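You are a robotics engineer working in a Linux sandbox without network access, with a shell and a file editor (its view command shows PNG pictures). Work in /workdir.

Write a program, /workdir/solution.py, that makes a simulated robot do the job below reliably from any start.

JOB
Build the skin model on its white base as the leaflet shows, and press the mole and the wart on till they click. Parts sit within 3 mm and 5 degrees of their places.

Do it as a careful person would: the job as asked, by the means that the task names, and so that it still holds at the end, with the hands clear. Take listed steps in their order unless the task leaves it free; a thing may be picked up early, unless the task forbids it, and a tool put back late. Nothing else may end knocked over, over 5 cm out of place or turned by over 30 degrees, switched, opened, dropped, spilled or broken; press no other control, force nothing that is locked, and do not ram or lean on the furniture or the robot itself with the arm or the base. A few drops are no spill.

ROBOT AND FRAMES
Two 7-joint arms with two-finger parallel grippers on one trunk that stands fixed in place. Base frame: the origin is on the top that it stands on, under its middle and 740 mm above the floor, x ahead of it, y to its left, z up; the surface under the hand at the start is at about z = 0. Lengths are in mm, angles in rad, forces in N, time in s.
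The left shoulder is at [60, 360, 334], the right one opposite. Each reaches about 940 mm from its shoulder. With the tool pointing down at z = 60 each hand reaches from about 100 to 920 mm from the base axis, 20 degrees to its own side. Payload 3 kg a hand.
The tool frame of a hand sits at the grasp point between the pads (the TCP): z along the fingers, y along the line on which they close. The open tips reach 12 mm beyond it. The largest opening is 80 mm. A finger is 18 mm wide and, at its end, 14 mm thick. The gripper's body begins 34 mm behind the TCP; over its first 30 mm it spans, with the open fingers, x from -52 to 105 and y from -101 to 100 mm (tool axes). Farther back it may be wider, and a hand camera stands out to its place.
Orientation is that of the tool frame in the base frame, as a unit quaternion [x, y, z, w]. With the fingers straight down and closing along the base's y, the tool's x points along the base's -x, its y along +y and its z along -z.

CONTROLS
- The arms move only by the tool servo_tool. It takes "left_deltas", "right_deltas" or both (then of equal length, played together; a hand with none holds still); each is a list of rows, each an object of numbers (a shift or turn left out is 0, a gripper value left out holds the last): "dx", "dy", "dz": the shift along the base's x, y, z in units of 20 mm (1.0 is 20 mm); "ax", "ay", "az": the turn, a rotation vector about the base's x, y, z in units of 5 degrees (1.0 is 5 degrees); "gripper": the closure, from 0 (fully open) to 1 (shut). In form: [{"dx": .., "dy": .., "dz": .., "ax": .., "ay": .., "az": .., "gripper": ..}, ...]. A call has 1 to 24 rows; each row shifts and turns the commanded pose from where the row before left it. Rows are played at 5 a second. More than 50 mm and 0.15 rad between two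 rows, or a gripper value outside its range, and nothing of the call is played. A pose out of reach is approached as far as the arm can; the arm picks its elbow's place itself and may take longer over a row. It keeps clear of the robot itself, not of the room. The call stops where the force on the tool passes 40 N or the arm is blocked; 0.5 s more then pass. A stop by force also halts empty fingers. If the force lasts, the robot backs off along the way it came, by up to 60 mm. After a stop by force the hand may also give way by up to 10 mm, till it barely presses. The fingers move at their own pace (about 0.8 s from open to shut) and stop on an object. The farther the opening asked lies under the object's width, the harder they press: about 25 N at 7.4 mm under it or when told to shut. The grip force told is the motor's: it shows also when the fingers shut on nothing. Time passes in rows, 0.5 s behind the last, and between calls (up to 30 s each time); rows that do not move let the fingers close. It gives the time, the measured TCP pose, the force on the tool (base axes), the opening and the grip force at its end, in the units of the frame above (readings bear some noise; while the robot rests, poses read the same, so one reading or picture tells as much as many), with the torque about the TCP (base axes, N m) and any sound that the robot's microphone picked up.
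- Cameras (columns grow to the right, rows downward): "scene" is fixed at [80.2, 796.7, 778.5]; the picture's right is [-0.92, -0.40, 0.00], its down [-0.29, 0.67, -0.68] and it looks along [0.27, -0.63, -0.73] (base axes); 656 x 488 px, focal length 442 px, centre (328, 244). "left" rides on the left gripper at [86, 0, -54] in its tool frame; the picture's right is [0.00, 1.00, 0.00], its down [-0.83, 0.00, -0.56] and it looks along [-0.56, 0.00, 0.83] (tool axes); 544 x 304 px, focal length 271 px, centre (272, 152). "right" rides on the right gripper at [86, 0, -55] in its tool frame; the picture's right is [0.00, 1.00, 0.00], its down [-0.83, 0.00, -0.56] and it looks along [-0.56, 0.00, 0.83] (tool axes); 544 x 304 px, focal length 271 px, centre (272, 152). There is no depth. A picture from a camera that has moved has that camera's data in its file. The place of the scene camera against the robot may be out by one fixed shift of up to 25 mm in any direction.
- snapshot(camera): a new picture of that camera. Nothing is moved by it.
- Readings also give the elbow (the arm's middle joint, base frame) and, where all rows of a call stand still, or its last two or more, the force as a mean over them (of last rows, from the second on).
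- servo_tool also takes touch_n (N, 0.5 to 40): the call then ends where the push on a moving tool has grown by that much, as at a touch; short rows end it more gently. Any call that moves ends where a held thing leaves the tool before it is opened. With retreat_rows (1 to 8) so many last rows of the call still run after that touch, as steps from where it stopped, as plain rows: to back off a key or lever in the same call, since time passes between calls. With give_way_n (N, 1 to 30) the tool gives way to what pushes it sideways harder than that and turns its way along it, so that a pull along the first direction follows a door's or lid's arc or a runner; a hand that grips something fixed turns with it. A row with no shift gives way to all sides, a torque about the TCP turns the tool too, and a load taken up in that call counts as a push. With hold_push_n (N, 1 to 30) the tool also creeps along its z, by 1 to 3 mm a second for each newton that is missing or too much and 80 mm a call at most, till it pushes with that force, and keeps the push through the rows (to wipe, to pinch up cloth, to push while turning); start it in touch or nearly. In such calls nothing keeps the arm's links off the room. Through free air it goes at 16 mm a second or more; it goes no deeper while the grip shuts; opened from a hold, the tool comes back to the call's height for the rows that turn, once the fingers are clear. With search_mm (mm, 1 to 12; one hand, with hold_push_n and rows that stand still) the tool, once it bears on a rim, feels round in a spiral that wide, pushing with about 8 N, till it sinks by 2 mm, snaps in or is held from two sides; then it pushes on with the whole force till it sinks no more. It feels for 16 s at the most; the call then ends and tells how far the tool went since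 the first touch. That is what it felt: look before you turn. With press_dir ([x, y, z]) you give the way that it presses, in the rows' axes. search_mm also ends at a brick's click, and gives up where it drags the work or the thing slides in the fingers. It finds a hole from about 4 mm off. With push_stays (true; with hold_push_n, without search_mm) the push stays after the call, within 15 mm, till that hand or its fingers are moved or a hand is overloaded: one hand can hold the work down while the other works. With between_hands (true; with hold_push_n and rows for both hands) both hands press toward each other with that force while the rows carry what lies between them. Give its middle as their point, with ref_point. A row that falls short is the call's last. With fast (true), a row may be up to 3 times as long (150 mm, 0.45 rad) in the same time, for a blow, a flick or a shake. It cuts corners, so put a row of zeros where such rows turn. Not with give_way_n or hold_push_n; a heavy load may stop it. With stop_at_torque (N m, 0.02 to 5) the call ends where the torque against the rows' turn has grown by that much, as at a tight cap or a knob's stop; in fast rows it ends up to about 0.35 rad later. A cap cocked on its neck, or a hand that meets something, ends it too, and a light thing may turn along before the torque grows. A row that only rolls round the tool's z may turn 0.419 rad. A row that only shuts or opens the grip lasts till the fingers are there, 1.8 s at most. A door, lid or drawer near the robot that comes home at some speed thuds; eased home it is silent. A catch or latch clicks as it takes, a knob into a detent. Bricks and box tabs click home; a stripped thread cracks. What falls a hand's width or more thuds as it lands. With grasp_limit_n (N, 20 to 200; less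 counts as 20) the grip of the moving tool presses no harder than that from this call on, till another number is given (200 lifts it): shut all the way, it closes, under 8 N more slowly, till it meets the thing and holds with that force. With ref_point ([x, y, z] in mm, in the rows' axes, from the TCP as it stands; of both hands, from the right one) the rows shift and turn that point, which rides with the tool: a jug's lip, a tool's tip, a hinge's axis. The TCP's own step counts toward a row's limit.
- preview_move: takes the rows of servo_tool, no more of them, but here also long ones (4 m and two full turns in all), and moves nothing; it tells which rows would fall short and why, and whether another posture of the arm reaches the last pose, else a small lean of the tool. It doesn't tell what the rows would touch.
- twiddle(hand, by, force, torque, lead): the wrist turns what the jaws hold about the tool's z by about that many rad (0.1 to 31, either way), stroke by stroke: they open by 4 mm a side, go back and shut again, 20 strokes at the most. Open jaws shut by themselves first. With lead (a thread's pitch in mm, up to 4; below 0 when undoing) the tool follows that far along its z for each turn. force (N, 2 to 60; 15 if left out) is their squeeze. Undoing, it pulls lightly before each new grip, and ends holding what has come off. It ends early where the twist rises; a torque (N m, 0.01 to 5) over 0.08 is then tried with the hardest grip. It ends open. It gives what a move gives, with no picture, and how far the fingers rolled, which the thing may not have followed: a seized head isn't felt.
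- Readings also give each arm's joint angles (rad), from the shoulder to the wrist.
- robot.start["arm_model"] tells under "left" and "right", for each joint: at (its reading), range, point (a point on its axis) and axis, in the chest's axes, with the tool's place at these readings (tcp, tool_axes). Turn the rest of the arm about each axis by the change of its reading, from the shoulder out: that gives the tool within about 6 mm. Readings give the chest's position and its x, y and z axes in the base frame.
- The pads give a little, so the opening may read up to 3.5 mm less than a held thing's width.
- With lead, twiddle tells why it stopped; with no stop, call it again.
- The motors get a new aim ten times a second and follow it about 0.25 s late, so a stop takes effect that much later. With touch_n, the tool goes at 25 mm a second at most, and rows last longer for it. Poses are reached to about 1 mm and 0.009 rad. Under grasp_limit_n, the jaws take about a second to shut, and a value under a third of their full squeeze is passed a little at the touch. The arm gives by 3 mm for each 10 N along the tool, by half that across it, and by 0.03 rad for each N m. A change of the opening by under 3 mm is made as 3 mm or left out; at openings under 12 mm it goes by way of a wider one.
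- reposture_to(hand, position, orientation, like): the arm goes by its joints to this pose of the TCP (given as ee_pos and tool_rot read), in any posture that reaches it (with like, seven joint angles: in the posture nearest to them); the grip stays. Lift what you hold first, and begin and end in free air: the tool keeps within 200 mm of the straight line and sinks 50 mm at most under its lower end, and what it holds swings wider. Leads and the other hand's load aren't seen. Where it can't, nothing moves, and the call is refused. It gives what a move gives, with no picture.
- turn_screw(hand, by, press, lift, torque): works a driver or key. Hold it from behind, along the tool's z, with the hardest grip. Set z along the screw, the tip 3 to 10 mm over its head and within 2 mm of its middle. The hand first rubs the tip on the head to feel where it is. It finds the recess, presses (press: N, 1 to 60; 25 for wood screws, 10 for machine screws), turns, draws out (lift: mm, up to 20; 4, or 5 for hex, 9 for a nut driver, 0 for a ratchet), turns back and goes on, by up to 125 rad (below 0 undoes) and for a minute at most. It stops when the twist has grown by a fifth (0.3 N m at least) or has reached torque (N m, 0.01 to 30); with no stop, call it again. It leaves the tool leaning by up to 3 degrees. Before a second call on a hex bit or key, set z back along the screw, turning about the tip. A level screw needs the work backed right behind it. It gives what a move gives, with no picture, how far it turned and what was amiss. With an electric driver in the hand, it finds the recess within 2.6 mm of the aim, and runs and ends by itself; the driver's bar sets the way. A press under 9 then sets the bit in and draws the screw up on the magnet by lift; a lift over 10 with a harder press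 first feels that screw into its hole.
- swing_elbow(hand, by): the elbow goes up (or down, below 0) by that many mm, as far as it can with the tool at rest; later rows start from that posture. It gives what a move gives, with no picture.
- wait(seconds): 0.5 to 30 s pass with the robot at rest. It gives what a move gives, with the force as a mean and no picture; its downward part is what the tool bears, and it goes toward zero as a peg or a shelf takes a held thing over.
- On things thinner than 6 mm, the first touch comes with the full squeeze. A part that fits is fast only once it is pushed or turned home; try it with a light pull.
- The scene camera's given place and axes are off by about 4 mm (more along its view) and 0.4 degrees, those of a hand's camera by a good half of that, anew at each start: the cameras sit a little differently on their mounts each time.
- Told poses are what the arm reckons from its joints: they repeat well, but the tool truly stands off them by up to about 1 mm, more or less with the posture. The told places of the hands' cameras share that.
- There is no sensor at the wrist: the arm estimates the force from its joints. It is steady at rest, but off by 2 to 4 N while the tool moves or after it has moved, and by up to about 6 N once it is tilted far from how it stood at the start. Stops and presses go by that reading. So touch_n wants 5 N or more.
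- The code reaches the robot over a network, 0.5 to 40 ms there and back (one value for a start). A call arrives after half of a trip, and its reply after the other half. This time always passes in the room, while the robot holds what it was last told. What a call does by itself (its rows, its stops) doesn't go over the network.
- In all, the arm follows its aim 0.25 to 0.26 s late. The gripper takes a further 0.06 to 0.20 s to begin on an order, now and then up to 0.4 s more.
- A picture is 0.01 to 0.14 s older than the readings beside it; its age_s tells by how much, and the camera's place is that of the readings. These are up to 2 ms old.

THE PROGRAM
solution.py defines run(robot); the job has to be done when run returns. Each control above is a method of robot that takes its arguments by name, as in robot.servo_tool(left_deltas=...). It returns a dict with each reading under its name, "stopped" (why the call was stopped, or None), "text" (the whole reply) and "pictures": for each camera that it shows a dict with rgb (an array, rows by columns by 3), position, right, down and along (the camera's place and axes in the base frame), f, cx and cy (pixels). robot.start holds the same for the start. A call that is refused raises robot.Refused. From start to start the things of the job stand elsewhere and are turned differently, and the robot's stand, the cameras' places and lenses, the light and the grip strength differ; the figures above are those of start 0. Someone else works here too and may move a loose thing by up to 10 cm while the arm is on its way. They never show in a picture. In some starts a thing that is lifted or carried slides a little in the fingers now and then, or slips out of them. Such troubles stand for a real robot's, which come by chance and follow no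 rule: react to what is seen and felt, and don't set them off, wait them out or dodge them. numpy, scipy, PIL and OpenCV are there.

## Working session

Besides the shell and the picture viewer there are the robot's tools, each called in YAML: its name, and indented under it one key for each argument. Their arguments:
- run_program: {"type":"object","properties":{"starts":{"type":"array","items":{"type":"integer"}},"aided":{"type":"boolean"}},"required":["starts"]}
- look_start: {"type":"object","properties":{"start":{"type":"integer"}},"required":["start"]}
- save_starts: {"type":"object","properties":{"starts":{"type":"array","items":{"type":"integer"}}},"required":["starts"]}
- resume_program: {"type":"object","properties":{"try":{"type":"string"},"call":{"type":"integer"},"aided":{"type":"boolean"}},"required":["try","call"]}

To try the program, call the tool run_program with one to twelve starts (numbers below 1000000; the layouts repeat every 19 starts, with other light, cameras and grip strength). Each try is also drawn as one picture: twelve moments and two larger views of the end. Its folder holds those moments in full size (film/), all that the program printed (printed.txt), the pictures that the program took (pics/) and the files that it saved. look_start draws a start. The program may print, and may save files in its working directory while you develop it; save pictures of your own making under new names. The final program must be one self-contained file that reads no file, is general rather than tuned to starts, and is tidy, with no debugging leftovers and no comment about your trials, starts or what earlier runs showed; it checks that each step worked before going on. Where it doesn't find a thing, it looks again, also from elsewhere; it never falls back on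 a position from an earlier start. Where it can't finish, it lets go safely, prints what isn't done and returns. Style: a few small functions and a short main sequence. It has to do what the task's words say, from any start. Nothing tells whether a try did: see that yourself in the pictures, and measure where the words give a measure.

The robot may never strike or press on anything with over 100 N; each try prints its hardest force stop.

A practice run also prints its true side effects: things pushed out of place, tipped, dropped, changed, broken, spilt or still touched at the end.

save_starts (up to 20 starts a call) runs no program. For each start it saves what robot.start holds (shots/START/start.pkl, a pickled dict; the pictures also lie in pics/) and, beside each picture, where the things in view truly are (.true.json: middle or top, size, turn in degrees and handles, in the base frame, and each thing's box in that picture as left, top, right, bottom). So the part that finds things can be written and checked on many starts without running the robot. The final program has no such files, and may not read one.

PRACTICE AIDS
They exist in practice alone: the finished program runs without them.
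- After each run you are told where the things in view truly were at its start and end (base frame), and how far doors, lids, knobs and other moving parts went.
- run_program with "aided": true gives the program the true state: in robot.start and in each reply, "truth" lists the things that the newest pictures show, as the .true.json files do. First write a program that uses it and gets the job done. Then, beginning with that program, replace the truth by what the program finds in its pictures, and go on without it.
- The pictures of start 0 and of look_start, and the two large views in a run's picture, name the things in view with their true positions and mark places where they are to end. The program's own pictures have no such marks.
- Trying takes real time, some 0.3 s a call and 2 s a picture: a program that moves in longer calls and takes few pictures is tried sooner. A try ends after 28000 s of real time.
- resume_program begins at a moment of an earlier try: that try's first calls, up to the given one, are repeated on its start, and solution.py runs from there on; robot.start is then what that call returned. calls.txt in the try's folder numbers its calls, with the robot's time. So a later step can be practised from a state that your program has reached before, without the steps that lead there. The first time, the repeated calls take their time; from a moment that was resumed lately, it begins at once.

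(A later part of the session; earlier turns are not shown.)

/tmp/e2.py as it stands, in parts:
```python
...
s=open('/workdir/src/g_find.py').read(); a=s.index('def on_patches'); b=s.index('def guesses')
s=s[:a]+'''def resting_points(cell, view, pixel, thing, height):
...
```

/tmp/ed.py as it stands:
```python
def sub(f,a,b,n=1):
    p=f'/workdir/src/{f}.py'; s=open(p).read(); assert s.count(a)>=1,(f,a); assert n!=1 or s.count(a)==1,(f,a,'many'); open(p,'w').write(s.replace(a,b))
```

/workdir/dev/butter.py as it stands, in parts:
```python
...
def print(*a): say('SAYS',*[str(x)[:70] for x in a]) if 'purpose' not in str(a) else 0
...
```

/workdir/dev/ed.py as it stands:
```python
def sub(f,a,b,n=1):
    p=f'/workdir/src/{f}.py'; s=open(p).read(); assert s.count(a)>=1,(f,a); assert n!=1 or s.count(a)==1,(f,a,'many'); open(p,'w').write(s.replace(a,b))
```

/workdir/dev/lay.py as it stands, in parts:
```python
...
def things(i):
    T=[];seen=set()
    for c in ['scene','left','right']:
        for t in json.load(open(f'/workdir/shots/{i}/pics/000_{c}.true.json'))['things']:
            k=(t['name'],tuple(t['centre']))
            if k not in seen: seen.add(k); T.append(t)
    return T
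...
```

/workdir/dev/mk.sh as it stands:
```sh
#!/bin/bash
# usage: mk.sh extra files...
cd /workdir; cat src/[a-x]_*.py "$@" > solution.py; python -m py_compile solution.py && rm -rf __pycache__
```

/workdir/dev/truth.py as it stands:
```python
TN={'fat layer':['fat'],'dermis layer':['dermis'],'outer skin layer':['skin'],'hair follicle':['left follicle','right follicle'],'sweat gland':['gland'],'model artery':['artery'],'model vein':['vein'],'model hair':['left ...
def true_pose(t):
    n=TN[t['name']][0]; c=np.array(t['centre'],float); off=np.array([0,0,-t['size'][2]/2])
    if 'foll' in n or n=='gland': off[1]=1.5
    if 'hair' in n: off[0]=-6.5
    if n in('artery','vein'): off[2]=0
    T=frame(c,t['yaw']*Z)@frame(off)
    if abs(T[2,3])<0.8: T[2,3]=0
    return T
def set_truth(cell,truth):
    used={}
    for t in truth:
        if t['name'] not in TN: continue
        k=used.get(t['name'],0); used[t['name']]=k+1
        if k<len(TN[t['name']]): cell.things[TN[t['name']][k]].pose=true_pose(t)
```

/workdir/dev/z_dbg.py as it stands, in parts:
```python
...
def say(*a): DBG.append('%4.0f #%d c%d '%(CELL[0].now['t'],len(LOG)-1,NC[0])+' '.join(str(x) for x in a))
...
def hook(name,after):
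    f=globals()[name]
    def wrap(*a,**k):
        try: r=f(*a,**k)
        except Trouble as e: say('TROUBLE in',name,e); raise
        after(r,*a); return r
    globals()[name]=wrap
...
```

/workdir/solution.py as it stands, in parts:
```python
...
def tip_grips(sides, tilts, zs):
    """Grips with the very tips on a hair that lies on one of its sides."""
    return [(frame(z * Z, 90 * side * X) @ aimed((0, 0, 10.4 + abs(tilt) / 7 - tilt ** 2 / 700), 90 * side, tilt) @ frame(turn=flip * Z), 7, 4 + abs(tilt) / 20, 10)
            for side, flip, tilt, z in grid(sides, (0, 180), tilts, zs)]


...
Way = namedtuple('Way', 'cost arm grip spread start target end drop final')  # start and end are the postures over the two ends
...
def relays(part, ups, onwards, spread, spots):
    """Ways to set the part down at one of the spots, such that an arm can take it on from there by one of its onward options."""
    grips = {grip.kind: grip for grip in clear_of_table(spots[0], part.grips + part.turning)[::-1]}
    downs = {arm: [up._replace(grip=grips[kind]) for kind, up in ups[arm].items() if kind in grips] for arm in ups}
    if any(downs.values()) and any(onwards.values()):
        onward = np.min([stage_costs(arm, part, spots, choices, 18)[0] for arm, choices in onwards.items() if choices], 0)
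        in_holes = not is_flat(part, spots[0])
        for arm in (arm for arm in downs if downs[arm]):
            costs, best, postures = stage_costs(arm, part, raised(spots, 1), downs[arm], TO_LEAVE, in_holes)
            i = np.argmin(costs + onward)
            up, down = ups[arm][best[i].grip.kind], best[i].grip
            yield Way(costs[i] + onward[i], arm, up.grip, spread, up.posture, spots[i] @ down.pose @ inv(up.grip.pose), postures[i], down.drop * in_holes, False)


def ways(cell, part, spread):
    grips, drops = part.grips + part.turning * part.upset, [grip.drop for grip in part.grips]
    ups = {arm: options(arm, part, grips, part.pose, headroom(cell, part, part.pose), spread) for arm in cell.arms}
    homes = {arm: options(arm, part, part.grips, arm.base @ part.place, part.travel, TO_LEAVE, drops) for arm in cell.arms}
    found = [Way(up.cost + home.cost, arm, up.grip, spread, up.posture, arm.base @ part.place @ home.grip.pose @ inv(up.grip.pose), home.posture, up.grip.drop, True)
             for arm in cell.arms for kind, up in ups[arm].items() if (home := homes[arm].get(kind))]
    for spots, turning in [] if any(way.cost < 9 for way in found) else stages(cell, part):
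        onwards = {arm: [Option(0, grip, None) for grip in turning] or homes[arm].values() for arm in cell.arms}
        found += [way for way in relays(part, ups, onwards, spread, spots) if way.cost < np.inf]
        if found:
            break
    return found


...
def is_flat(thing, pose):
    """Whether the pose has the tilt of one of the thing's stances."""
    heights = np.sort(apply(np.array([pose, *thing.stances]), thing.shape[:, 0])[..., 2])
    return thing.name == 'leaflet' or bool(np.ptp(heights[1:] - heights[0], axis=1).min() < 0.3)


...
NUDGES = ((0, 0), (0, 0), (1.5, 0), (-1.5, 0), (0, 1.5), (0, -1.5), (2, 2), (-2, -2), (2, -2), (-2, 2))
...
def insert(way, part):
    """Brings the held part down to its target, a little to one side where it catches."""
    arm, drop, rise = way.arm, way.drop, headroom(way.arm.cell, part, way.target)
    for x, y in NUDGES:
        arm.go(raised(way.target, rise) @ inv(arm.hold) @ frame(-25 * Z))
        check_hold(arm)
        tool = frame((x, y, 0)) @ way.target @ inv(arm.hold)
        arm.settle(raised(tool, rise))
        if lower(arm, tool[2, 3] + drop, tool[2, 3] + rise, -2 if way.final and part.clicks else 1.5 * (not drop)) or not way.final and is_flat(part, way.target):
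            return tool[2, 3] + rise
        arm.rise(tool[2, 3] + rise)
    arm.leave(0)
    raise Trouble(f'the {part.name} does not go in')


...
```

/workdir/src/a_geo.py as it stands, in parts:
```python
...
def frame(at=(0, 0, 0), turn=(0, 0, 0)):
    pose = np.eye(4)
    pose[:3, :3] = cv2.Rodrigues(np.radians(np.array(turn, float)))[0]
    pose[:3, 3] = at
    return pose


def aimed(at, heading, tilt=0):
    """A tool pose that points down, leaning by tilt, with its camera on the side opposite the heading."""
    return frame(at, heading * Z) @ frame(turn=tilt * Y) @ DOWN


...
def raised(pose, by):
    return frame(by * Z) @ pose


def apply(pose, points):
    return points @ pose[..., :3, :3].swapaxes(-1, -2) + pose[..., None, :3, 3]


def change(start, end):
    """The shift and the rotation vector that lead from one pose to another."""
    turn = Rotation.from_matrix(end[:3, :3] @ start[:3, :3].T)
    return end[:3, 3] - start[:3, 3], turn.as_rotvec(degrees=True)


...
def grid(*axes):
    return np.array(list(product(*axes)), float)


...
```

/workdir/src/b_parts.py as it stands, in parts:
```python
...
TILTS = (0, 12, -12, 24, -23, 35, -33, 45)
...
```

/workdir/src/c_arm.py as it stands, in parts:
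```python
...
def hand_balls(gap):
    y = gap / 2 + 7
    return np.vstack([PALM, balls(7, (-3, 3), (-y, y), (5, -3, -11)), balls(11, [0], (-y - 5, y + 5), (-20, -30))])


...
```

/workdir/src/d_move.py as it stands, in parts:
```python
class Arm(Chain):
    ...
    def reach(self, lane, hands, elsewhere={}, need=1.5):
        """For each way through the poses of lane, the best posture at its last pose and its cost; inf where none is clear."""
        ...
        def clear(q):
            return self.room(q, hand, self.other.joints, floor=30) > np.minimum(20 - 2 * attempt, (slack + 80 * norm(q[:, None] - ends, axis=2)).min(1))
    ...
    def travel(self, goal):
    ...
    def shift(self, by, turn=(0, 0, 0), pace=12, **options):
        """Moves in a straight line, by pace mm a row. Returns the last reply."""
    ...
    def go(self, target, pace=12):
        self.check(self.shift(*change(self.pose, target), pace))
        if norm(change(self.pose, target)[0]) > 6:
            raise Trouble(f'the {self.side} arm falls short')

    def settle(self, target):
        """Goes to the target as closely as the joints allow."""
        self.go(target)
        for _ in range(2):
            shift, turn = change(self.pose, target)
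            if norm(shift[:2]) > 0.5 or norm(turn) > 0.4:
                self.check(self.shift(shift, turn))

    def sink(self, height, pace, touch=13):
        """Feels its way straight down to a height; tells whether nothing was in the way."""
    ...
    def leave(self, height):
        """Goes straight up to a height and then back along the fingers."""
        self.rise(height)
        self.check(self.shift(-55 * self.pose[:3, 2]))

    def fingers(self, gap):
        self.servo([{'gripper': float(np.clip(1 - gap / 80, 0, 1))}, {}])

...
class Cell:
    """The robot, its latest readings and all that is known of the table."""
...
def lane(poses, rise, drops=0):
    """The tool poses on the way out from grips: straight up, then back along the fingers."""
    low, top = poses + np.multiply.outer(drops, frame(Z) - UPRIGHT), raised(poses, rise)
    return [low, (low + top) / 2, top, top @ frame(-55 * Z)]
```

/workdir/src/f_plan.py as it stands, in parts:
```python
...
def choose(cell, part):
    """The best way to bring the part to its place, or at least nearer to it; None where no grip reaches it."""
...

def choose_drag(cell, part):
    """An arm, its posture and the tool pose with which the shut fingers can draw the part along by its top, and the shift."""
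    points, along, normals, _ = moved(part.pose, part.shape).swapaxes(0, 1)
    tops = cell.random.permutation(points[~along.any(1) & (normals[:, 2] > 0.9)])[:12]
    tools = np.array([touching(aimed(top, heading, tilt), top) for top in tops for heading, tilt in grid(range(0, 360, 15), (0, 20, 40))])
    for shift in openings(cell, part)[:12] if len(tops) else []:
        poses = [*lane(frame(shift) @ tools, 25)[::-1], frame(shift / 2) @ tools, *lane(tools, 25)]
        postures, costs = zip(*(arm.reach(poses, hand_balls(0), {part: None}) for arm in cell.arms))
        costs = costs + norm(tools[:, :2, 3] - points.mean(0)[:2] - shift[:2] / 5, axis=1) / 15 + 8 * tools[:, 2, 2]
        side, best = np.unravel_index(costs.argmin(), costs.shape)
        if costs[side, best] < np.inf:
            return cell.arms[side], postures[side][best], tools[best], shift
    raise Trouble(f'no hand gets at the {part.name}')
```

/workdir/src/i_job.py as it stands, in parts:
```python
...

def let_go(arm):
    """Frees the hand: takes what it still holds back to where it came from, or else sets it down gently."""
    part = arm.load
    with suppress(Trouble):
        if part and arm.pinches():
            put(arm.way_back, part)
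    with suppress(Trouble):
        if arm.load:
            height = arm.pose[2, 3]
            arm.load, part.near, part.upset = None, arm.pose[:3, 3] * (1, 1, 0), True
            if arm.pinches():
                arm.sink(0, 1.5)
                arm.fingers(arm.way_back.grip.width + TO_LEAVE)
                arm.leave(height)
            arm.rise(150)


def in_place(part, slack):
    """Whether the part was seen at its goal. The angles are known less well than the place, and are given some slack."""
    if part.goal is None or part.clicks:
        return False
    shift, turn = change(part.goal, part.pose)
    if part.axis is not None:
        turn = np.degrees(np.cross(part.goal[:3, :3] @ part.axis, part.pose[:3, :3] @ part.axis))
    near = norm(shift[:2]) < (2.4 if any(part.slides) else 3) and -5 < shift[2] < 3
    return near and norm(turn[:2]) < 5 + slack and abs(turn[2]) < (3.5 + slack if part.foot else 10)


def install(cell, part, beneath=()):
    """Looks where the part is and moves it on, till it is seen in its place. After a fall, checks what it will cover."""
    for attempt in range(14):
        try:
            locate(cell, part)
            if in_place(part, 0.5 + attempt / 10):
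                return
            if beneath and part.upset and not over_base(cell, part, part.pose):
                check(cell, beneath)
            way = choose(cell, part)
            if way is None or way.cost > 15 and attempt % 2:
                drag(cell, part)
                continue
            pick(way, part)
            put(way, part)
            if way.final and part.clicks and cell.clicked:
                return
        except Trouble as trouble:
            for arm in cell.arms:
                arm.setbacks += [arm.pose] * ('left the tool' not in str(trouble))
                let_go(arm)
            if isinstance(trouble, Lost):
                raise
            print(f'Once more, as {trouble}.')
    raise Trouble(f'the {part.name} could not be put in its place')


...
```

run_program:
  starts: [52,53,54,55,56,57,58]

```text
start 52: the program ran to its end; ended at 1059 s after 645 calls; force stops 0; side effects: none; picture: runs/034_start52/film.png
truly, at the start (base frame, mm): fat layer middle [169.0, 197.0, 15.0], turned 60.0 degrees; dermis layer middle [232.0, -340.0, 22.0], turned -76.0 degrees; outer skin layer middle [420.0, 283.0, 7.0], turned 92.0 degrees; hair follicle middle [406.0, -212.0, 17.0], turned -99.0 degrees; hair follicle middle [529.0, 366.0, 17.0], turned -156.0 degrees; sweat gland middle [500.0, -115.0, 17.0], turned 117.0 degrees; model artery middle [509.0, -212.0, 20.0], turned -56.0 degrees; model vein middle [535.0, -249.0, 20.0], turned -56.0 degrees; model hair middle [570.0, -290.0, 56.0], turned 5.0 degrees; model hair middle [595.0, -326.0, 56.0], turned 5.0 degrees; model mole middle [499.0, 209.0, 8.0], turned -145.0 degrees; model wart middle [328.0, -502.0, 8.0], turned -112.0 degrees; leaflet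 middle [659.0, 76.0, 133.0], turned -93.0 degrees; model parts rest middle [547.0, -267.0, 16.0], turned -56.0 degrees; model wipes tub middle [749.0, -650.0, 70.0], turned -102.0 degrees
truly, at the end (base frame, mm): fat layer middle [284.0, -50.0, 33.0], turned -90.0 degrees; dermis layer middle [284.0, -50.0, 70.0], turned -90.0 degrees; outer skin layer middle [285.0, -50.0, 99.0], turned -90.0 degrees; hair follicle middle [271.0, -10.0, 75.0], turned -90.0 degrees; hair follicle middle [271.0, -90.0, 75.0], turned -90.0 degrees; sweat gland middle [271.0, -50.0, 75.0], turned -90.0 degrees; model vein middle [282.0, -70.0, 48.0], turned 90.0 degrees; model hair middle [273.0, -17.0, 114.0], turned -89.0 degrees; model hair middle [272.0, -97.0, 114.0], turned -90.0 degrees; model mole middle [294.0, 18.0, 115.0], turned 140.0 degrees; model wart middle [294.0, -118.0, 115.0], turned -82.0 degrees
Once more, as no hand gets at the artery.

start 53: the program ran to its end; ended at 976 s after 598 calls; force stops 0; side effects: none; picture: runs/034_start53/film.png
truly, at the start (base frame, mm): fat layer middle [185.0, 641.0, 15.0], turned 49.0 degrees; dermis layer middle [231.0, 37.0, 22.0], turned -24.0 degrees; outer skin layer middle [445.0, 213.0, 7.0], turned 1.0 degrees; hair follicle middle [378.0, 90.0, 17.0], turned 14.0 degrees; hair follicle middle [483.0, 427.0, 17.0], turned -48.0 degrees; sweat gland middle [366.0, 434.0, 17.0], turned 154.0 degrees; model artery middle [421.0, -10.0, 20.0], turned -56.0 degrees; model vein middle [446.0, -47.0, 20.0], turned -56.0 degrees; model hair middle [481.0, -88.0, 56.0], turned 4.0 degrees; model hair middle [506.0, -124.0, 56.0], turned 4.0 degrees; model mole middle [345.0, 618.0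, 8.0], turned -5.0 degrees; model wart middle [315.0, -112.0, 8.0], turned -46.0 degrees; model parts rest middle [458.0, -65.0, 16.0], turned -56.0 degrees; skin model base middle [276.0, 250.0, 58.0], turned -90.0 degrees; leaflet middle [683.0, 289.0, 133.0], turned -84.0 degrees
truly, at the end (base frame, mm): fat layer middle [284.0, 251.0, 33.0], turned -90.0 degrees; dermis layer middle [284.0, 250.0, 70.0], turned -90.0 degrees; outer skin layer middle [285.0, 250.0, 99.0], turned -90.0 degrees; model hair middle [272.0, 283.0, 114.0], turned -90.0 degrees; model hair middle [273.0, 203.0, 114.0], turned -90.0 degrees; model mole middle [294.0, 318.0, 115.0], turned -51.0 degrees; model wart middle [294.0, 182.0, 115.0], turned -92.0 degrees

start 54: the program ran to its end; ended at 1233 s after 805 calls; force stops 0; side effects: none; picture: runs/034_start54/film.png
truly, at the start (base frame, mm): fat layer middle [400.0, 607.0, 15.0], turned 105.0 degrees; dermis layer middle [142.0, 62.0, 22.0], turned -125.0 degrees; outer skin layer middle [35.0, 553.0, 7.0], turned -111.0 degrees; hair follicle middle [273.0, 538.0, 17.0], turned 32.0 degrees; sweat gland middle [371.0, 400.0, 17.0], turned 74.0 degrees; model artery middle [330.0, 65.0, 20.0], turned -86.0 degrees; model vein middle [333.0, 20.0, 20.0], turned -86.0 degrees; model hair middle [344.0, -33.0, 56.0], turned -25.0 degrees; model hair middle [347.0, -76.0, 56.0], turned -25.0 degrees; model mole middle [326.0, 604.0, 8.0], turned -22.0 degrees; model wart middle [315.0, 181.0, 8.0], turned -154.0 degrees; model parts rest middle [335.0, -1.0, 16.0], turned -86.0 degrees; leaflet middle [621.0, 297.0, 133.0], turned -79.0 degrees; skin model base middle [226.0, 300.0, 58.0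], turned -90.0 degrees; model wipes tub middle [699.0, -300.0, 70.0], turned -102.0 degrees
truly, at the end (base frame, mm): fat layer middle [234.0, 300.0, 33.0], turned -90.0 degrees; dermis layer middle [234.0, 300.0, 70.0], turned -90.0 degrees; outer skin layer middle [234.0, 300.0, 99.0], turned -90.0 degrees; hair follicle middle [221.0, 340.0, 75.0], turned -90.0 degrees; model hair middle [222.0, 333.0, 114.0], turned -91.0 degrees; model hair middle [222.0, 253.0, 114.0], turned -90.0 degrees; model mole middle [244.0, 368.0, 115.0], turned -67.0 degrees; model wart middle [244.0, 232.0, 115.0], turned 177.0 degrees

start 55: the program ran to its end; ended at 1656 s after 971 calls; force stops 0; side effects: none; picture: runs/034_start55/film.png
truly, at the start (base frame, mm): fat layer middle [135.0, 681.0, 15.0], turned 49.0 degrees; dermis layer middle [262.0, 13.0, 22.0], turned -107.0 degrees; outer skin layer middle [343.0, 462.0, 7.0], turned -156.0 degrees; hair follicle middle [413.0, 185.0, 17.0], turned 140.0 degrees; hair follicle middle [469.0, 443.0, 17.0], turned -92.0 degrees; sweat gland middle [272.0, 607.0, 17.0], turned 72.0 degrees; model artery middle [387.0, -55.0, 20.0], turned -83.0 degrees; model vein middle [393.0, -99.0, 20.0], turned -83.0 degrees; model hair middle [405.0, -151.0, 56.0], turned -23.0 degrees; model hair middle [411.0, -195.0, 56.0], turned -23.0 degrees; model mole middle [572.0, 587.0, 8.0], turned -100.0 degrees; model wart middle [503.0, -66.0, 8.0], turned 68.0 degrees; leaflet middle [649.0, 246.0, 133.0], turned -87.0 degrees; skin model base middle [276.0, 250.0, 58.0], turned -90.0 degrees; model parts rest middle [395.0, -120.0, 16.0], turned -83.0 degrees
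truly, at the end (base frame, mm): fat layer middle [283.0, 252.0, 33.0], turned -90.0 degrees; dermis layer middle [284.0, 251.0, 70.0], turned -90.0 degrees; outer skin layer middle [284.0, 251.0, 99.0], turned -90.0 degrees; model artery middle [283.0, 271.0, 48.0], turned 90.0 degrees; model hair middle [272.0, 203.0, 114.0], turned -91.0 degrees; model hair middle [272.0, 284.0, 114.0], turned -89.0 degrees; model mole middle [293.0, 319.0, 115.0], turned -127.0 degrees
Once more, as the left arm stopped: stopped in row 7 (left hand): the held thing left the tool; the commanded pose is now the measured one.
Once more, as the right arm stopped: stopped (right hand): the held thing left the tool; the commanded pose is now the measured one.

start 56: the program ran to its end; ended at 1012 s after 638 calls; force stops 0; side effects: none; picture: runs/034_start56/film.png
truly, at the start (base frame, mm): fat layer middle [190.0, 593.0, 15.0], turned -103.0 degrees; dermis layer middle [316.0, 36.0, 22.0], turned 99.0 degrees; outer skin layer middle [432.0, 342.0, 7.0], turned 20.0 degrees; hair follicle middle [300.0, -240.0, 17.0], turned 105.0 degrees; hair follicle middle [337.0, 641.0, 17.0], turned -87.0 degrees; sweat gland middle [378.0, 202.0, 17.0], turned -164.0 degrees; model artery middle [427.0, -46.0, 20.0], turned -86.0 degrees; model vein middle [430.0, -91.0, 20.0], turned -86.0 degrees; model hair middle [440.0, -144.0, 56.0], turned -26.0 degrees; model hair middle [443.0, -188.0, 56.0], turned -26.0 degrees; model mole middle [471.0, 630.0, 8.0], turned -47.0 degrees; model wart middle [507.0, 87.0, 8.0], turned 168.0 degrees; leaflet middle [664.0, 236.0, 133.0], turned -93.0 degrees; model wipes tub middle [749.0, -350.0, 70.0], turned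 -102.0 degrees; model parts rest middle [431.0, -112.0, 16.0], turned -86.0 degrees; skin model base middle [276.0, 250.0, 58.0], turned -90.0 degrees
truly, at the end (base frame, mm): fat layer middle [284.0, 251.0, 33.0], turned -90.0 degrees; dermis layer middle [284.0, 250.0, 70.0], turned -90.0 degrees; outer skin layer middle [284.0, 250.0, 99.0], turned -90.0 degrees; hair follicle middle [270.0, 290.0, 75.0], turned -90.0 degrees; sweat gland middle [270.0, 250.0, 75.0], turned -90.0 degrees; model artery middle [283.0, 270.0, 48.0], turned 90.0 degrees; model hair middle [272.0, 282.0, 114.0], turned -90.0 degrees; model hair middle [272.0, 203.0, 114.0], turned -88.0 degrees; model mole middle [294.0, 318.0, 115.0], turned -76.0 degrees; model wart middle [294.0, 182.0, 115.0], turned -41.0 degrees

start 57: the program ran to its end; ended at 1117 s after 717 calls; force stops 0; side effects: none; picture: runs/034_start57/film.png
truly, at the start (base frame, mm): fat layer middle [452.0, 272.0, 15.0], turned -88.0 degrees; dermis layer middle [335.0, 79.0, 22.0], turned -83.0 degrees; outer skin layer middle [403.0, 538.0, 7.0], turned 26.0 degrees; hair follicle middle [353.0, 240.0, 17.0], turned -67.0 degrees; hair follicle middle [262.0, 577.0, 17.0], turned 67.0 degrees; sweat gland middle [188.0, 438.0, 17.0], turned -129.0 degrees; model artery middle [357.0, -105.0, 20.0], turned -83.0 degrees; model vein middle [363.0, -150.0, 20.0], turned -83.0 degrees; model hair middle [376.0, -202.0, 56.0], turned -22.0 degrees; model hair middle [382.0, -245.0, 56.0], turned -22.0 degrees; model mole middle [141.0, 501.0, 8.0], turned 83.0 degrees; model wart middle [457.0, 77.0, 8.0], turned 141.0 degrees; model wipes tub middle [699.0, -400.0, 70.0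], turned -102.0 degrees; model parts rest middle [366.0, -171.0, 16.0], turned -83.0 degrees; leaflet middle [640.0, 123.0, 133.0], turned -88.0 degrees; skin model base middle [226.0, 200.0, 58.0], turned -90.0 degrees
truly, at the end (base frame, mm): model wart middle [245.0, 133.0, 115.0], turned 160.0 degrees
Once more, as the right arm stopped: stopped in row 5 (right hand): the held thing left the tool; the commanded pose is now the measured one.

start 58: the program ran to its end; ended at 1033 s after 643 calls; force stops 0; side effects: none; picture: runs/034_start58/film.png
truly, at the start (base frame, mm): fat layer middle [263.0, 362.0, 15.0], turned -165.0 degrees; dermis layer middle [342.0, -380.0, 22.0], turned 94.0 degrees; outer skin layer middle [482.0, 394.0, 7.0], turned 174.0 degrees; hair follicle middle [283.0, -116.0, 17.0], turned 56.0 degrees; hair follicle middle [236.0, 467.0, 17.0], turned -13.0 degrees; sweat gland middle [417.0, 97.0, 17.0], turned -82.0 degrees; model artery middle [449.0, -211.0, 20.0], turned -102.0 degrees; model vein middle [440.0, -255.0, 20.0], turned -102.0 degrees; model hair middle [436.0, -308.0, 56.0], turned -42.0 degrees; model hair middle [427.0, -351.0, 56.0], turned -42.0 degrees; model mole middle [457.0, 469.0, 8.0], turned 97.0 degrees; model wart middle [513.0, -229.0, 8.0], turned -160.0 degrees; model parts rest middle [436.0, -275.0, 16.0], turned -102.0 degrees; leaflet middle [576.0, 57.0, 133.0], turned -96.0 degrees
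truly, at the end (base frame, mm): fat layer middle [284.0, 50.0, 33.0], turned -90.0 degrees; dermis layer middle [284.0, 50.0, 70.0], turned -90.0 degrees; outer skin layer middle [284.0, 50.0, 99.0], turned -90.0 degrees; model hair middle [273.0, 82.0, 114.0], turned -89.0 degrees; model hair middle [272.0, 2.0, 114.0], turned -89.0 degrees; model mole middle [294.0, 118.0, 115.0], turned 71.0 degrees; model wart middle [294.0, -18.0, 115.0], turned 140.0 degrees
Once more, as the mole has moved.
```

```bash
cd /workdir && export OMP_NUM_THREADS=1 && python - <<'E'
exec(open('/workdir/dev/ed.py').read())
sub('f_plan','''def choose_drag(cell, part):
''','''def best_reach(cell, part, poses, gap, extra=0):
    """Of the ways through these poses, the arm, last posture and index of the cheapest; None where none is clear."""
    postures, costs = zip(*(arm.reach(poses, hand_balls(gap), {part: None}) for arm in cell.arms))
    side, best = np.unravel_index(np.add(costs, extra).argmin(), np.shape(costs))
    return (cell.arms[side], postures[side][best], best) if costs[side][best] < np.inf else None


def choose_drag(cell, part):
''')
sub('f_plan','''        postures, costs = zip(*(arm.reach(poses, hand_balls(0), {part: None}) for arm in cell.arms))
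        costs = costs + norm(tools[:, :2, 3] - points.mean(0)[:2] - shift[:2] / 5, axis=1) / 15 + 8 * tools[:, 2, 2]
        side, best = np.unravel_index(costs.argmin(), costs.shape)
        if costs[side, best] < np.inf:
            return cell.arms[side], postures[side][best], tools[best], shift
''','''        off_centre = norm(tools[:, :2, 3] - points.mean(0)[:2] - shift[:2] / 5, axis=1)
        if found := best_reach(cell, part, poses, 0, off_centre / 15 + 8 * tools[:, 2, 2]):
            arm, posture, best = found
            return arm, posture, tools[best], shift
''')
sub('i_job','''def let_go(arm):
''','''def in_groove(part):
    """Whether it is a vessel whose ends lie on the line through its goal."""
    if part.goal is None or not any(part.slides):
        return False
    ends = apply(inv(part.goal) @ part.pose, np.outer((-25, 25), Y))
    return norm(ends[:, ::2], axis=1).max() < 4.5 and abs(ends[:, 1].mean()) < max(part.slides)


def square_up(cell, part):
    """Shuts the fingers on the ends of a vessel in its groove, till it is flush with the fat. Tells whether a hand got there."""
    home = cell.things['base'].pose @ part.place
    tools = home @ np.array([aimed(8 * Z, heading, tilt) for heading, tilt in grid((0, 180), TILTS)])
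    astride = frame(change(home, part.pose)[0] * (0.5, 0.5, 0)) @ tools
    if found := best_reach(cell, part, [tools, *lane(astride, part.travel)], 80, 8 * tools[:, 2, 2]):
        arm, posture, best = found
        arm.fingers(80)
        arm.travel(posture)
        arm.settle(raised(astride[best], part.travel))
        if arm.sink(tools[best, 2, 3], 1.5):
            arm.go(tools[best], 2)
            arm.fingers(0)
            arm.fingers(70)
        arm.leave(tools[best, 2, 3] + part.travel)
    return bool(found)


def let_go(arm):
''')
sub('i_job','''    near = norm(shift[:2]) < (2.4 if any(part.slides) else 3) and -5 < shift[2] < 3
''','''    slid = any(part.slides) and abs(shift @ part.goal[:3, 1]) > 1.2 + slack
    near = norm(shift[:2]) < 3 and -5 < shift[2] < 3 and not slid
''')
sub('i_job','''            way = choose(cell, part)
''','''            if in_groove(part) and square_up(cell, part):
                continue
            way = choose(cell, part)
''')
E
cat > dev/slide.py <<'E'

# development only: set the vessels down off their places
_put3=put; DONE3=set()
def put(way,part):
    if way.final and any(part.slides) and part.name not in DONE3:
        DONE3.add(part.name); k=int(abs(way.arm.cell.robot.start['left_ee_pos'][0])*10)%3
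        by=dict(artery=(4,-15,21),vein=(-12,3,-7))[part.name][k]; say('SLIDE',part.name,by)
        _put3(way._replace(target=way.target@frame(by*Y)),part); part.goal=part.pose=way.target
    else: _put3(way,part)
hook('square_up',lambda r,cell,p:say('SQUARE',p.name,r))
_st=the_storeys
_init=Cell.__init__
def init(s,r): _init(s,r); s.storeys=s.storeys[:2]
Cell.__init__=init
E
bash dev/mk.sh dev/truth.py dev/z_dbg.py dev/slide.py
```

```text
(no output)
```

run_program:
  starts: [14,12,0]
  aided: true

```text
start 14: the program ran to its end; ended at 406 s after 234 calls; force stops 0; side effects: none; picture: runs/035_start14/film.png
truly, at the start (base frame, mm): fat layer middle [169.0, 197.0, 15.0], turned 60.0 degrees; dermis layer middle [232.0, -340.0, 22.0], turned -76.0 degrees; outer skin layer middle [420.0, 283.0, 7.0], turned 92.0 degrees; hair follicle middle [406.0, -212.0, 17.0], turned -99.0 degrees; hair follicle middle [529.0, 366.0, 17.0], turned -156.0 degrees; sweat gland middle [500.0, -115.0, 17.0], turned 117.0 degrees; model artery middle [509.0, -212.0, 20.0], turned -56.0 degrees; model vein middle [535.0, -249.0, 20.0], turned -56.0 degrees; model hair middle [570.0, -290.0, 56.0], turned 5.0 degrees; model hair middle [595.0, -326.0, 56.0], turned 5.0 degrees; model mole middle [499.0, 209.0, 8.0], turned -145.0 degrees; model wart middle [328.0, -502.0, 8.0], turned -112.0 degrees; model parts rest middle [547.0, -267.0, 16.0], turned -56.0 degrees; leaflet middle [659.0, 76.0, 133.0], turned -93.0 degrees; model wipes tub middle [749.0, -650.0, 70.0], turned -102.0 degrees; skin model base middle [276.0, -50.0, 58.0], turned -90.0 degrees
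truly, at the end (base frame, mm): fat layer middle [284.0, -50.0, 33.0], turned -90.0 degrees; dermis layer middle [232.0, -340.0, 22.0], turned -76.0 degrees; outer skin layer middle [420.0, 283.0, 7.0], turned 92.0 degrees; hair follicle middle [406.0, -212.0, 17.0], turned -99.0 degrees; hair follicle middle [529.0, 366.0, 17.0], turned -156.0 degrees; sweat gland middle [500.0, -115.0, 17.0], turned 117.0 degrees; model artery middle [284.0, -30.0, 48.0], turned -90.0 degrees; model vein middle [284.0, -70.0, 48.0], turned 90.0 degrees; model hair middle [570.0, -289.0, 56.0], turned 5.0 degrees; model hair middle [595.0, -326.0, 56.0], turned 5.0 degrees; model mole middle [499.0, 209.0, 8.0], turned -145.0 degrees; model wart middle [328.0, -502.0, 8.0], turned -112.0 degrees

start 12: the program ran to its end; ended at 365 s after 216 calls; force stops 0; side effects: none; picture: runs/035_start12/film.png
truly, at the start (base frame, mm): fat layer middle [476.0, 131.0, 15.0], turned -90.0 degrees; dermis layer middle [184.0, -117.0, 22.0], turned -101.0 degrees; outer skin layer middle [354.0, 535.0, 7.0], turned -99.0 degrees; hair follicle middle [467.0, -131.0, 17.0], turned -87.0 degrees; hair follicle middle [369.0, 235.0, 17.0], turned 155.0 degrees; sweat gland middle [453.0, 256.0, 17.0], turned 93.0 degrees; model artery middle [365.0, -28.0, 20.0], turned -107.0 degrees; model vein middle [352.0, -71.0, 20.0], turned -107.0 degrees; model hair middle [342.0, -123.0, 56.0], turned -47.0 degrees; model hair middle [329.0, -165.0, 56.0], turned -47.0 degrees; model mole middle [509.0, 498.0, 8.0], turned 114.0 degrees; model wart middle [259.0, -296.0, 8.0], turned -144.0 degrees; leaflet middle [669.0, 51.0, 133.0], turned -105.0 degrees; model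 parts rest middle [346.0, -91.0, 16.0], turned -107.0 degrees; model wipes tub middle [749.0, -450.0, 70.0], turned -102.0 degrees; skin model base middle [276.0, 150.0, 58.0], turned -90.0 degrees
truly, at the end (base frame, mm): fat layer middle [283.0, 150.0, 33.0], turned -90.0 degrees; dermis layer middle [184.0, -117.0, 22.0], turned -101.0 degrees; outer skin layer middle [354.0, 535.0, 7.0], turned -99.0 degrees; hair follicle middle [467.0, -131.0, 17.0], turned -87.0 degrees; hair follicle middle [369.0, 235.0, 17.0], turned 155.0 degrees; sweat gland middle [453.0, 256.0, 17.0], turned 93.0 degrees; model artery middle [284.0, 170.0, 48.0], turned -90.0 degrees; model vein middle [283.0, 130.0, 48.0], turned 90.0 degrees; model hair middle [342.0, -123.0, 56.0], turned -47.0 degrees; model hair middle [329.0, -165.0, 56.0], turned -47.0 degrees; model mole middle [509.0, 498.0, 8.0], turned 114.0 degrees; model wart middle [259.0, -296.0, 8.0], turned -144.0 degrees

start 0: the program ran to its end; ended at 401 s after 228 calls; force stops 0; side effects: none; picture: runs/035_start0/film.png
truly, at the start (base frame, mm): fat layer middle [452.0, 272.0, 15.0], turned -88.0 degrees; dermis layer middle [335.0, 79.0, 22.0], turned -83.0 degrees; outer skin layer middle [403.0, 538.0, 7.0], turned 26.0 degrees; hair follicle middle [353.0, 240.0, 17.0], turned -67.0 degrees; hair follicle middle [262.0, 577.0, 17.0], turned 67.0 degrees; sweat gland middle [188.0, 438.0, 17.0], turned -129.0 degrees; model artery middle [357.0, -105.0, 20.0], turned -83.0 degrees; model vein middle [363.0, -150.0, 20.0], turned -83.0 degrees; model hair middle [376.0, -202.0, 56.0], turned -22.0 degrees; model hair middle [382.0, -245.0, 56.0], turned -22.0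 degrees; model mole middle [141.0, 501.0, 8.0], turned 83.0 degrees; model wart middle [457.0, 77.0, 8.0], turned 141.0 degrees; leaflet middle [640.0, 123.0, 133.0], turned -88.0 degrees; model parts rest middle [366.0, -171.0, 16.0], turned -83.0 degrees; model wipes tub middle [699.0, -400.0, 70.0], turned -102.0 degrees
truly, at the end (base frame, mm): fat layer middle [234.0, 201.0, 33.0], turned -90.0 degrees; dermis layer middle [335.0, 79.0, 22.0], turned -83.0 degrees; outer skin layer middle [403.0, 538.0, 7.0], turned 26.0 degrees; hair follicle middle [353.0, 240.0, 17.0], turned -67.0 degrees; hair follicle middle [262.0, 577.0, 17.0], turned 67.0 degrees; sweat gland middle [188.0, 438.0, 17.0], turned -129.0 degrees; model artery middle [234.0, 221.0, 48.0], turned -90.0 degrees; model vein middle [234.0, 181.0, 48.0], turned -90.0 degrees; model hair middle [376.0, -202.0, 56.0], turned -22.0 degrees; model hair middle [382.0, -245.0, 56.0], turned -22.0 degrees; model mole middle [141.0, 501.0, 8.0], turned 83.0 degrees; model wart middle [457.0, 77.0, 8.0], turned 141.0 degrees
```

```bash
cd /workdir && for r in runs/035_*; do echo == $r; grep -E "SLIDE|SQUARE|inspect (art|vein).*off goal|TROUBLE|stop" $r/dbg.txt | grep -v "stop sink" | sed -E 's/ +/ /g' | cut -c1-150; done; cat runs/033_start45/pics/737_left.json | tr -d ' \n' | cut -c1-500
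```

```text
== runs/035_start0
 247 #36 c128 SLIDE artery 21
 274 #39 c145 inspect artery True [254.2 220.9 46.6] err [ 0.2 -0.1 -1.4 0.9] tilt 27/12 off goal [20.2 0.7 -1.2] [-0. -0.7 0.5]
 293 #39 c156 SQUARE artery True
 298 #41 c161 inspect artery True [233.6 220.5 46.6] err [-0.4 -0.5 -1.4 -0.6] tilt 27/12 off goal [-0.4 0.4 -1.3] [-0. -0.3 -1. ]
 344 #47 c190 SLIDE vein -7
 365 #50 c206 inspect vein True [227.8 180.7 46.9] err [ 0.8 -0.3 -1.1 0.1] tilt 27/35 off goal [-6.4 0.5 -0.9] [-0.1 0.2 -0.3]
 383 #50 c216 SQUARE vein True
 388 #52 c221 inspect vein True [234.4 180.7 46.9] err [ 0.4 -0.3 -1.1 -0.6] tilt 27/35 off goal [ 0.2 0.6 -0.9] [-0.1 0.9 -1. ]
 394 #54 c225 inspect artery True [234.2 221.2 46.9] err [ 0.2 0.2 -1.1 0.4] tilt 27/12 off goal [ 0.3 1.1 -1. ] [-0.1 0.3 -0. ]
== runs/035_start12
 238 #36 c124 SLIDE artery 21
 258 #39 c139 inspect artery True [264.2 170. 48.3] err [ 0.2 0. 0.3 -0.3] tilt 9/0 off goal [-19.9 -0.1 0.1] [-0. 0.1 0.6]
 277 #39 c150 SQUARE artery True
 282 #41 c155 inspect artery True [283.8 169.9 48.4] err [-0.2 -0.1 0.4 0. ] tilt 9/0 off goal [-0.3 -0.3 0.2] [ 0. 0.1 -0.1]
 305 #47 c174 SLIDE vein -7
 329 #50 c192 inspect vein True [291.5 130.2 48. ] err [ 0.5 0.2 -0. -0.3] tilt 9/12 off goal [ 7.3 0.1 -0.3] [ 0. 0. -0.5]
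 345 #50 c202 SQUARE vein True
 351 #52 c207 inspect vein True [283.6 130.2 48.1] err [ 0.6 0.2 0.1 -0. ] tilt 9/12 off goal [-0.6 0. -0.2] [-0. -0.9 -0.2]
 358 #54 c213 inspect artery True [283.9 169.6 48.4] err [-0.1 -0.4 0.4 0.1] tilt 9/0 off goal [-0.3 -0.6 0.1] [ 0. 0. -0.1]
== runs/035_start14
 261 #36 c137 SLIDE artery 21
 281 #39 c153 inspect artery True [262.4 -30.2 46.9] err [ 0.4 -0.2 -1.1 0.3] tilt 9/0 off goal [-21.7 -0.8 -1.2] [-0. 0.1 -0.7]
 299 #39 c164 SQUARE artery True
 305 #41 c169 inspect artery True [284.2 -30.4 46.5] err [ 0.2 -0.4 -1.5 -0. ] tilt 9/0 off goal [ 0. -1. -1.5] [0. 0.1 0.1]
 337 #47 c191 SLIDE vein -7
 366 #50 c209 inspect vein True [293.2 -70.2 47.2] err [ 0.2 -0.2 -0.8 -0.4] tilt 9/12 off goal [ 9.1 -0.5 -0.7] [-0. -0.5 0.5]
 388 #50 c221 SQUARE vein True
 392 #52 c225 inspect vein True [283.8 -69.6 46.8] err [-0.2 0.4 -1.2 0.7] tilt 9/12 off goal [-0.3 0.1 -1.1] [0. 0.1 0.6]
 399 #54 c231 inspect artery True [283.3 -30.1 47.5] err [-0.7 -0.1 -0.5 0. ] tilt 9/0 off goal [-0.9 -0.8 -0.5] [ 0.1 -0.2 0.1]
{"position":[348.6,-329.9,250.0],"right":[-0.8716,-0.4903,0.0004],"down":[-0.3203,0.5699,0.7568],"along":[-0.3713,0.6594,-0.6537],"f":271.2,"cx":272.0,"cy":152.0,"age_s":0.076}
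```

```bash
cd /workdir && export OMP_NUM_THREADS=1 && cat > dev/t27.py <<'E'
import pickle,glob,numpy as np,os
from numpy.linalg import norm
seen=set(); nb=0
for r in sorted(glob.glob('/workdir/runs/0*')):
    fs=sorted(glob.glob(r+'/log*.pkl'))
    if not fs: continue
    butter='BUTTER' in open(r+'/solution.py').read()
    try: L=[dict(truth=l['truth'],pose=l['pose'],part=l.get('part'),tag=l.get('tag')) for f in fs for l in pickle.load(open(f,'rb'))]
    except Exception as e: continue
    last={}; ev=[]; nb+=1
    for i,l in enumerate(L):
        for t in l['truth'] or []:
            n=t['name']; c=np.array(t['centre'])
            if 'hair' in n: continue
            if n in last:
                d=norm((c-last[n])[:2]); fixed=any(k in n for k in('base','rest','leaflet','tub'))
                if fixed and d>2.5 or not butter and d>25 and abs(c[2]-last[n][2])<1 and c[2]<25 and d<130: ev.append(f"{n.split()[-1] if 'layer' not in n else n.split()[-2]} {d:.0f}@{i}({l['part']})")
            last[n]=c
    if ev: print(os.path.basename(r),'B'*butter,ev[:5])
print(nb)
E
python dev/t27.py; awk 'length>150 {print FILENAME": "FNR": "length}' src/*.py
```

```text
016_start26  ['wart 59@36(None)', 'wart 37@37(None)']
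027_start13  ['rest 6@140(right hair)', 'wart 35@183(wart)', 'wart 44@184(wart)']
027_start16  ['rest 7@172(left hair)', 'rest 5@174(left hair)']
028_start14  ['fat 85@25(fat)']
028_start16  ['rest 5@53(artery)']
029_start1 B ['leaflet 5@107(dermis)']
030_start29  ['gland 90@93(gland)']
030_start33  ['dermis 94@61(dermis)']
030_start34  ['rest 5@44(vein)']
030_start36  ['skin 53@122(skin)']
030_start37  ['fat 55@24(fat)', 'fat 34@25(fat)']
031_start2 B ['rest 4@242(left hair)', 'tub 227@249(left hair)', 'tub 14@250(left hair)']
031_start34 B ['rest 16@313(left hair)', 'rest 3@334(left hair)', 'rest 19@353(left hair)', 'rest 10@382(left hair)']
031_start7 B ['rest 6@88(vein)']
031_start9 B ['rest 3@47(artery)']
032_start13 B ['rest 9@78(vein)', 'rest 28@91(dermis)']
032_start2 B ['rest 23@77(artery)']
53
src/b_parts.py: 96: 164
src/b_parts.py: 132: 151
src/d_move.py: 46: 151
src/d_move.py: 82: 152
src/f_plan.py: 37: 152
src/f_plan.py: 86: 161
src/f_plan.py: 93: 165
src/i_job.py: 77: 162
```

```bash
cd /workdir && python - <<'E'
exec(open('/workdir/dev/ed.py').read())
sub('b_parts','''    return [(frame(z * Z, 90 * side * X) @ aimed((0, 0, 10.4 + abs(tilt) / 7 - tilt ** 2 / 700), 90 * side, tilt) @ frame(turn=flip * Z), 7, 4 + abs(tilt) / 20, 10)
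            for side, flip, tilt, z in grid(sides, (0, 180), tilts, zs)]
''','''    holds = []
    for side, flip, tilt, z in grid(sides, (0, 180), tilts, zs):
        tool = aimed((0, 0, 10.4 + abs(tilt) / 7 - tilt ** 2 / 700), 90 * side, tilt)
        holds.append((frame(z * Z, 90 * side * X) @ tool @ frame(turn=flip * Z), 7, 4 + abs(tilt) / 20, 10))
    return holds
''')
sub('f_plan','''            yield Way(costs[i] + onward[i], arm, up.grip, spread, up.posture, spots[i] @ down.pose @ inv(up.grip.pose), postures[i], down.drop * in_holes, False)
''','''            target = spots[i] @ down.pose @ inv(up.grip.pose)
            yield Way(costs[i] + onward[i], arm, up.grip, spread, up.posture, target, postures[i], down.drop * in_holes, False)
''')
sub('f_plan','''    found = [Way(up.cost + home.cost, arm, up.grip, spread, up.posture, arm.base @ part.place @ home.grip.pose @ inv(up.grip.pose), home.posture, up.grip.drop, True)
''','''    found = [Way(up.cost + home.cost, arm, up.grip, spread, up.posture,
                 arm.base @ part.place @ home.grip.pose @ inv(up.grip.pose), home.posture, up.grip.drop, True)
''')
sub('i_job','''    for x, y in NUDGES:
''','''    beyond = -2 if way.final and part.clicks else 1.5 * (not drop)
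    on_table = not way.final and is_flat(part, way.target)
    for x, y in NUDGES:
''')
sub('i_job','''tool[2, 3] + rise, -2 if way.final and part.clicks else 1.5 * (not drop)) or not way.final and is_flat(part, way.target):''','''tool[2, 3] + rise, beyond) or on_table:''')
E
bash dev/mk.sh && wc solution.py && grep -nE "DBG|truth|pickle|open\(|print\(" solution.py; grep -nE "#|\"\"\"" solution.py | grep -iE "trial|start [0-9]|earlier run|try |tries|debug|TODO"; mkdir -p old/src9 && cp src/*.py old/src9/ && cp solution.py old/solution_v9.py; sed -n '/^def in_place/,$p' solution.py
```

```text
 1415  9810 74050 solution.py
1390:            print(f'Once more, as {trouble}.')
1415:        print(f"Stopped, as {trouble}. Not done: {', '.join(part.name for part in to_do) or 'the last check'}.")
186:    """The grips, repeated by each of the part's symmetries. Grips of one kind hold it alike."""
def in_place(part, slack):
    """Whether the part was seen at its goal. The angles are known less well than the place, and are given some slack."""
    if part.goal is None or part.clicks:
        return False
    shift, turn = change(part.goal, part.pose)
    if part.axis is not None:
        turn = np.degrees(np.cross(part.goal[:3, :3] @ part.axis, part.pose[:3, :3] @ part.axis))
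    slid = any(part.slides) and abs(shift @ part.goal[:3, 1]) > 1.2 + slack
    near = norm(shift[:2]) < 3 and -5 < shift[2] < 3 and not slid
    return near and norm(turn[:2]) < 5 + slack and abs(turn[2]) < (3.5 + slack if part.foot else 10)


def install(cell, part, beneath=()):
    """Looks where the part is and moves it on, till it is seen in its place. After a fall, checks what it will cover."""
    for attempt in range(14):
        try:
            locate(cell, part)
            if in_place(part, 0.5 + attempt / 10):
                return
            if beneath and part.upset and not over_base(cell, part, part.pose):
                check(cell, beneath)
            if in_groove(part) and square_up(cell, part):
                continue
            way = choose(cell, part)
            if way is None or way.cost > 15 and attempt % 2:
                drag(cell, part)
                continue
            pick(way, part)
            put(way, part)
            if way.final and part.clicks and cell.clicked:
                return
        except Trouble as trouble:
            for arm in cell.arms:
                arm.setbacks += [arm.pose] * ('left the tool' not in str(trouble))
                let_go(arm)
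            if isinstance(trouble, Lost):
                raise
            print(f'Once more, as {trouble}.')
    raise Trouble(f'the {part.name} could not be put in its place')


def check(cell, parts):
    """Looks again at parts that are in place but loose, and sets right what has been knocked."""
    for part in parts:
        if not part.clicks:
            install(cell, part)


def run(robot):
    cell = Cell(robot)
    to_do, beneath = list(cell.parts), []
    try:
        survey(cell)
        for storey in cell.storeys:
            for part in storey:
                install(cell, part, beneath)
                to_do.remove(part)
            check(cell, storey[:-1])
            beneath = storey if len(storey) > 1 else []
        for arm in cell.arms:
            arm.park()
    except (Trouble, robot.Refused) as trouble:
        print(f"Stopped, as {trouble}. Not done: {', '.join(part.name for part in to_do) or 'the last check'}.")
```

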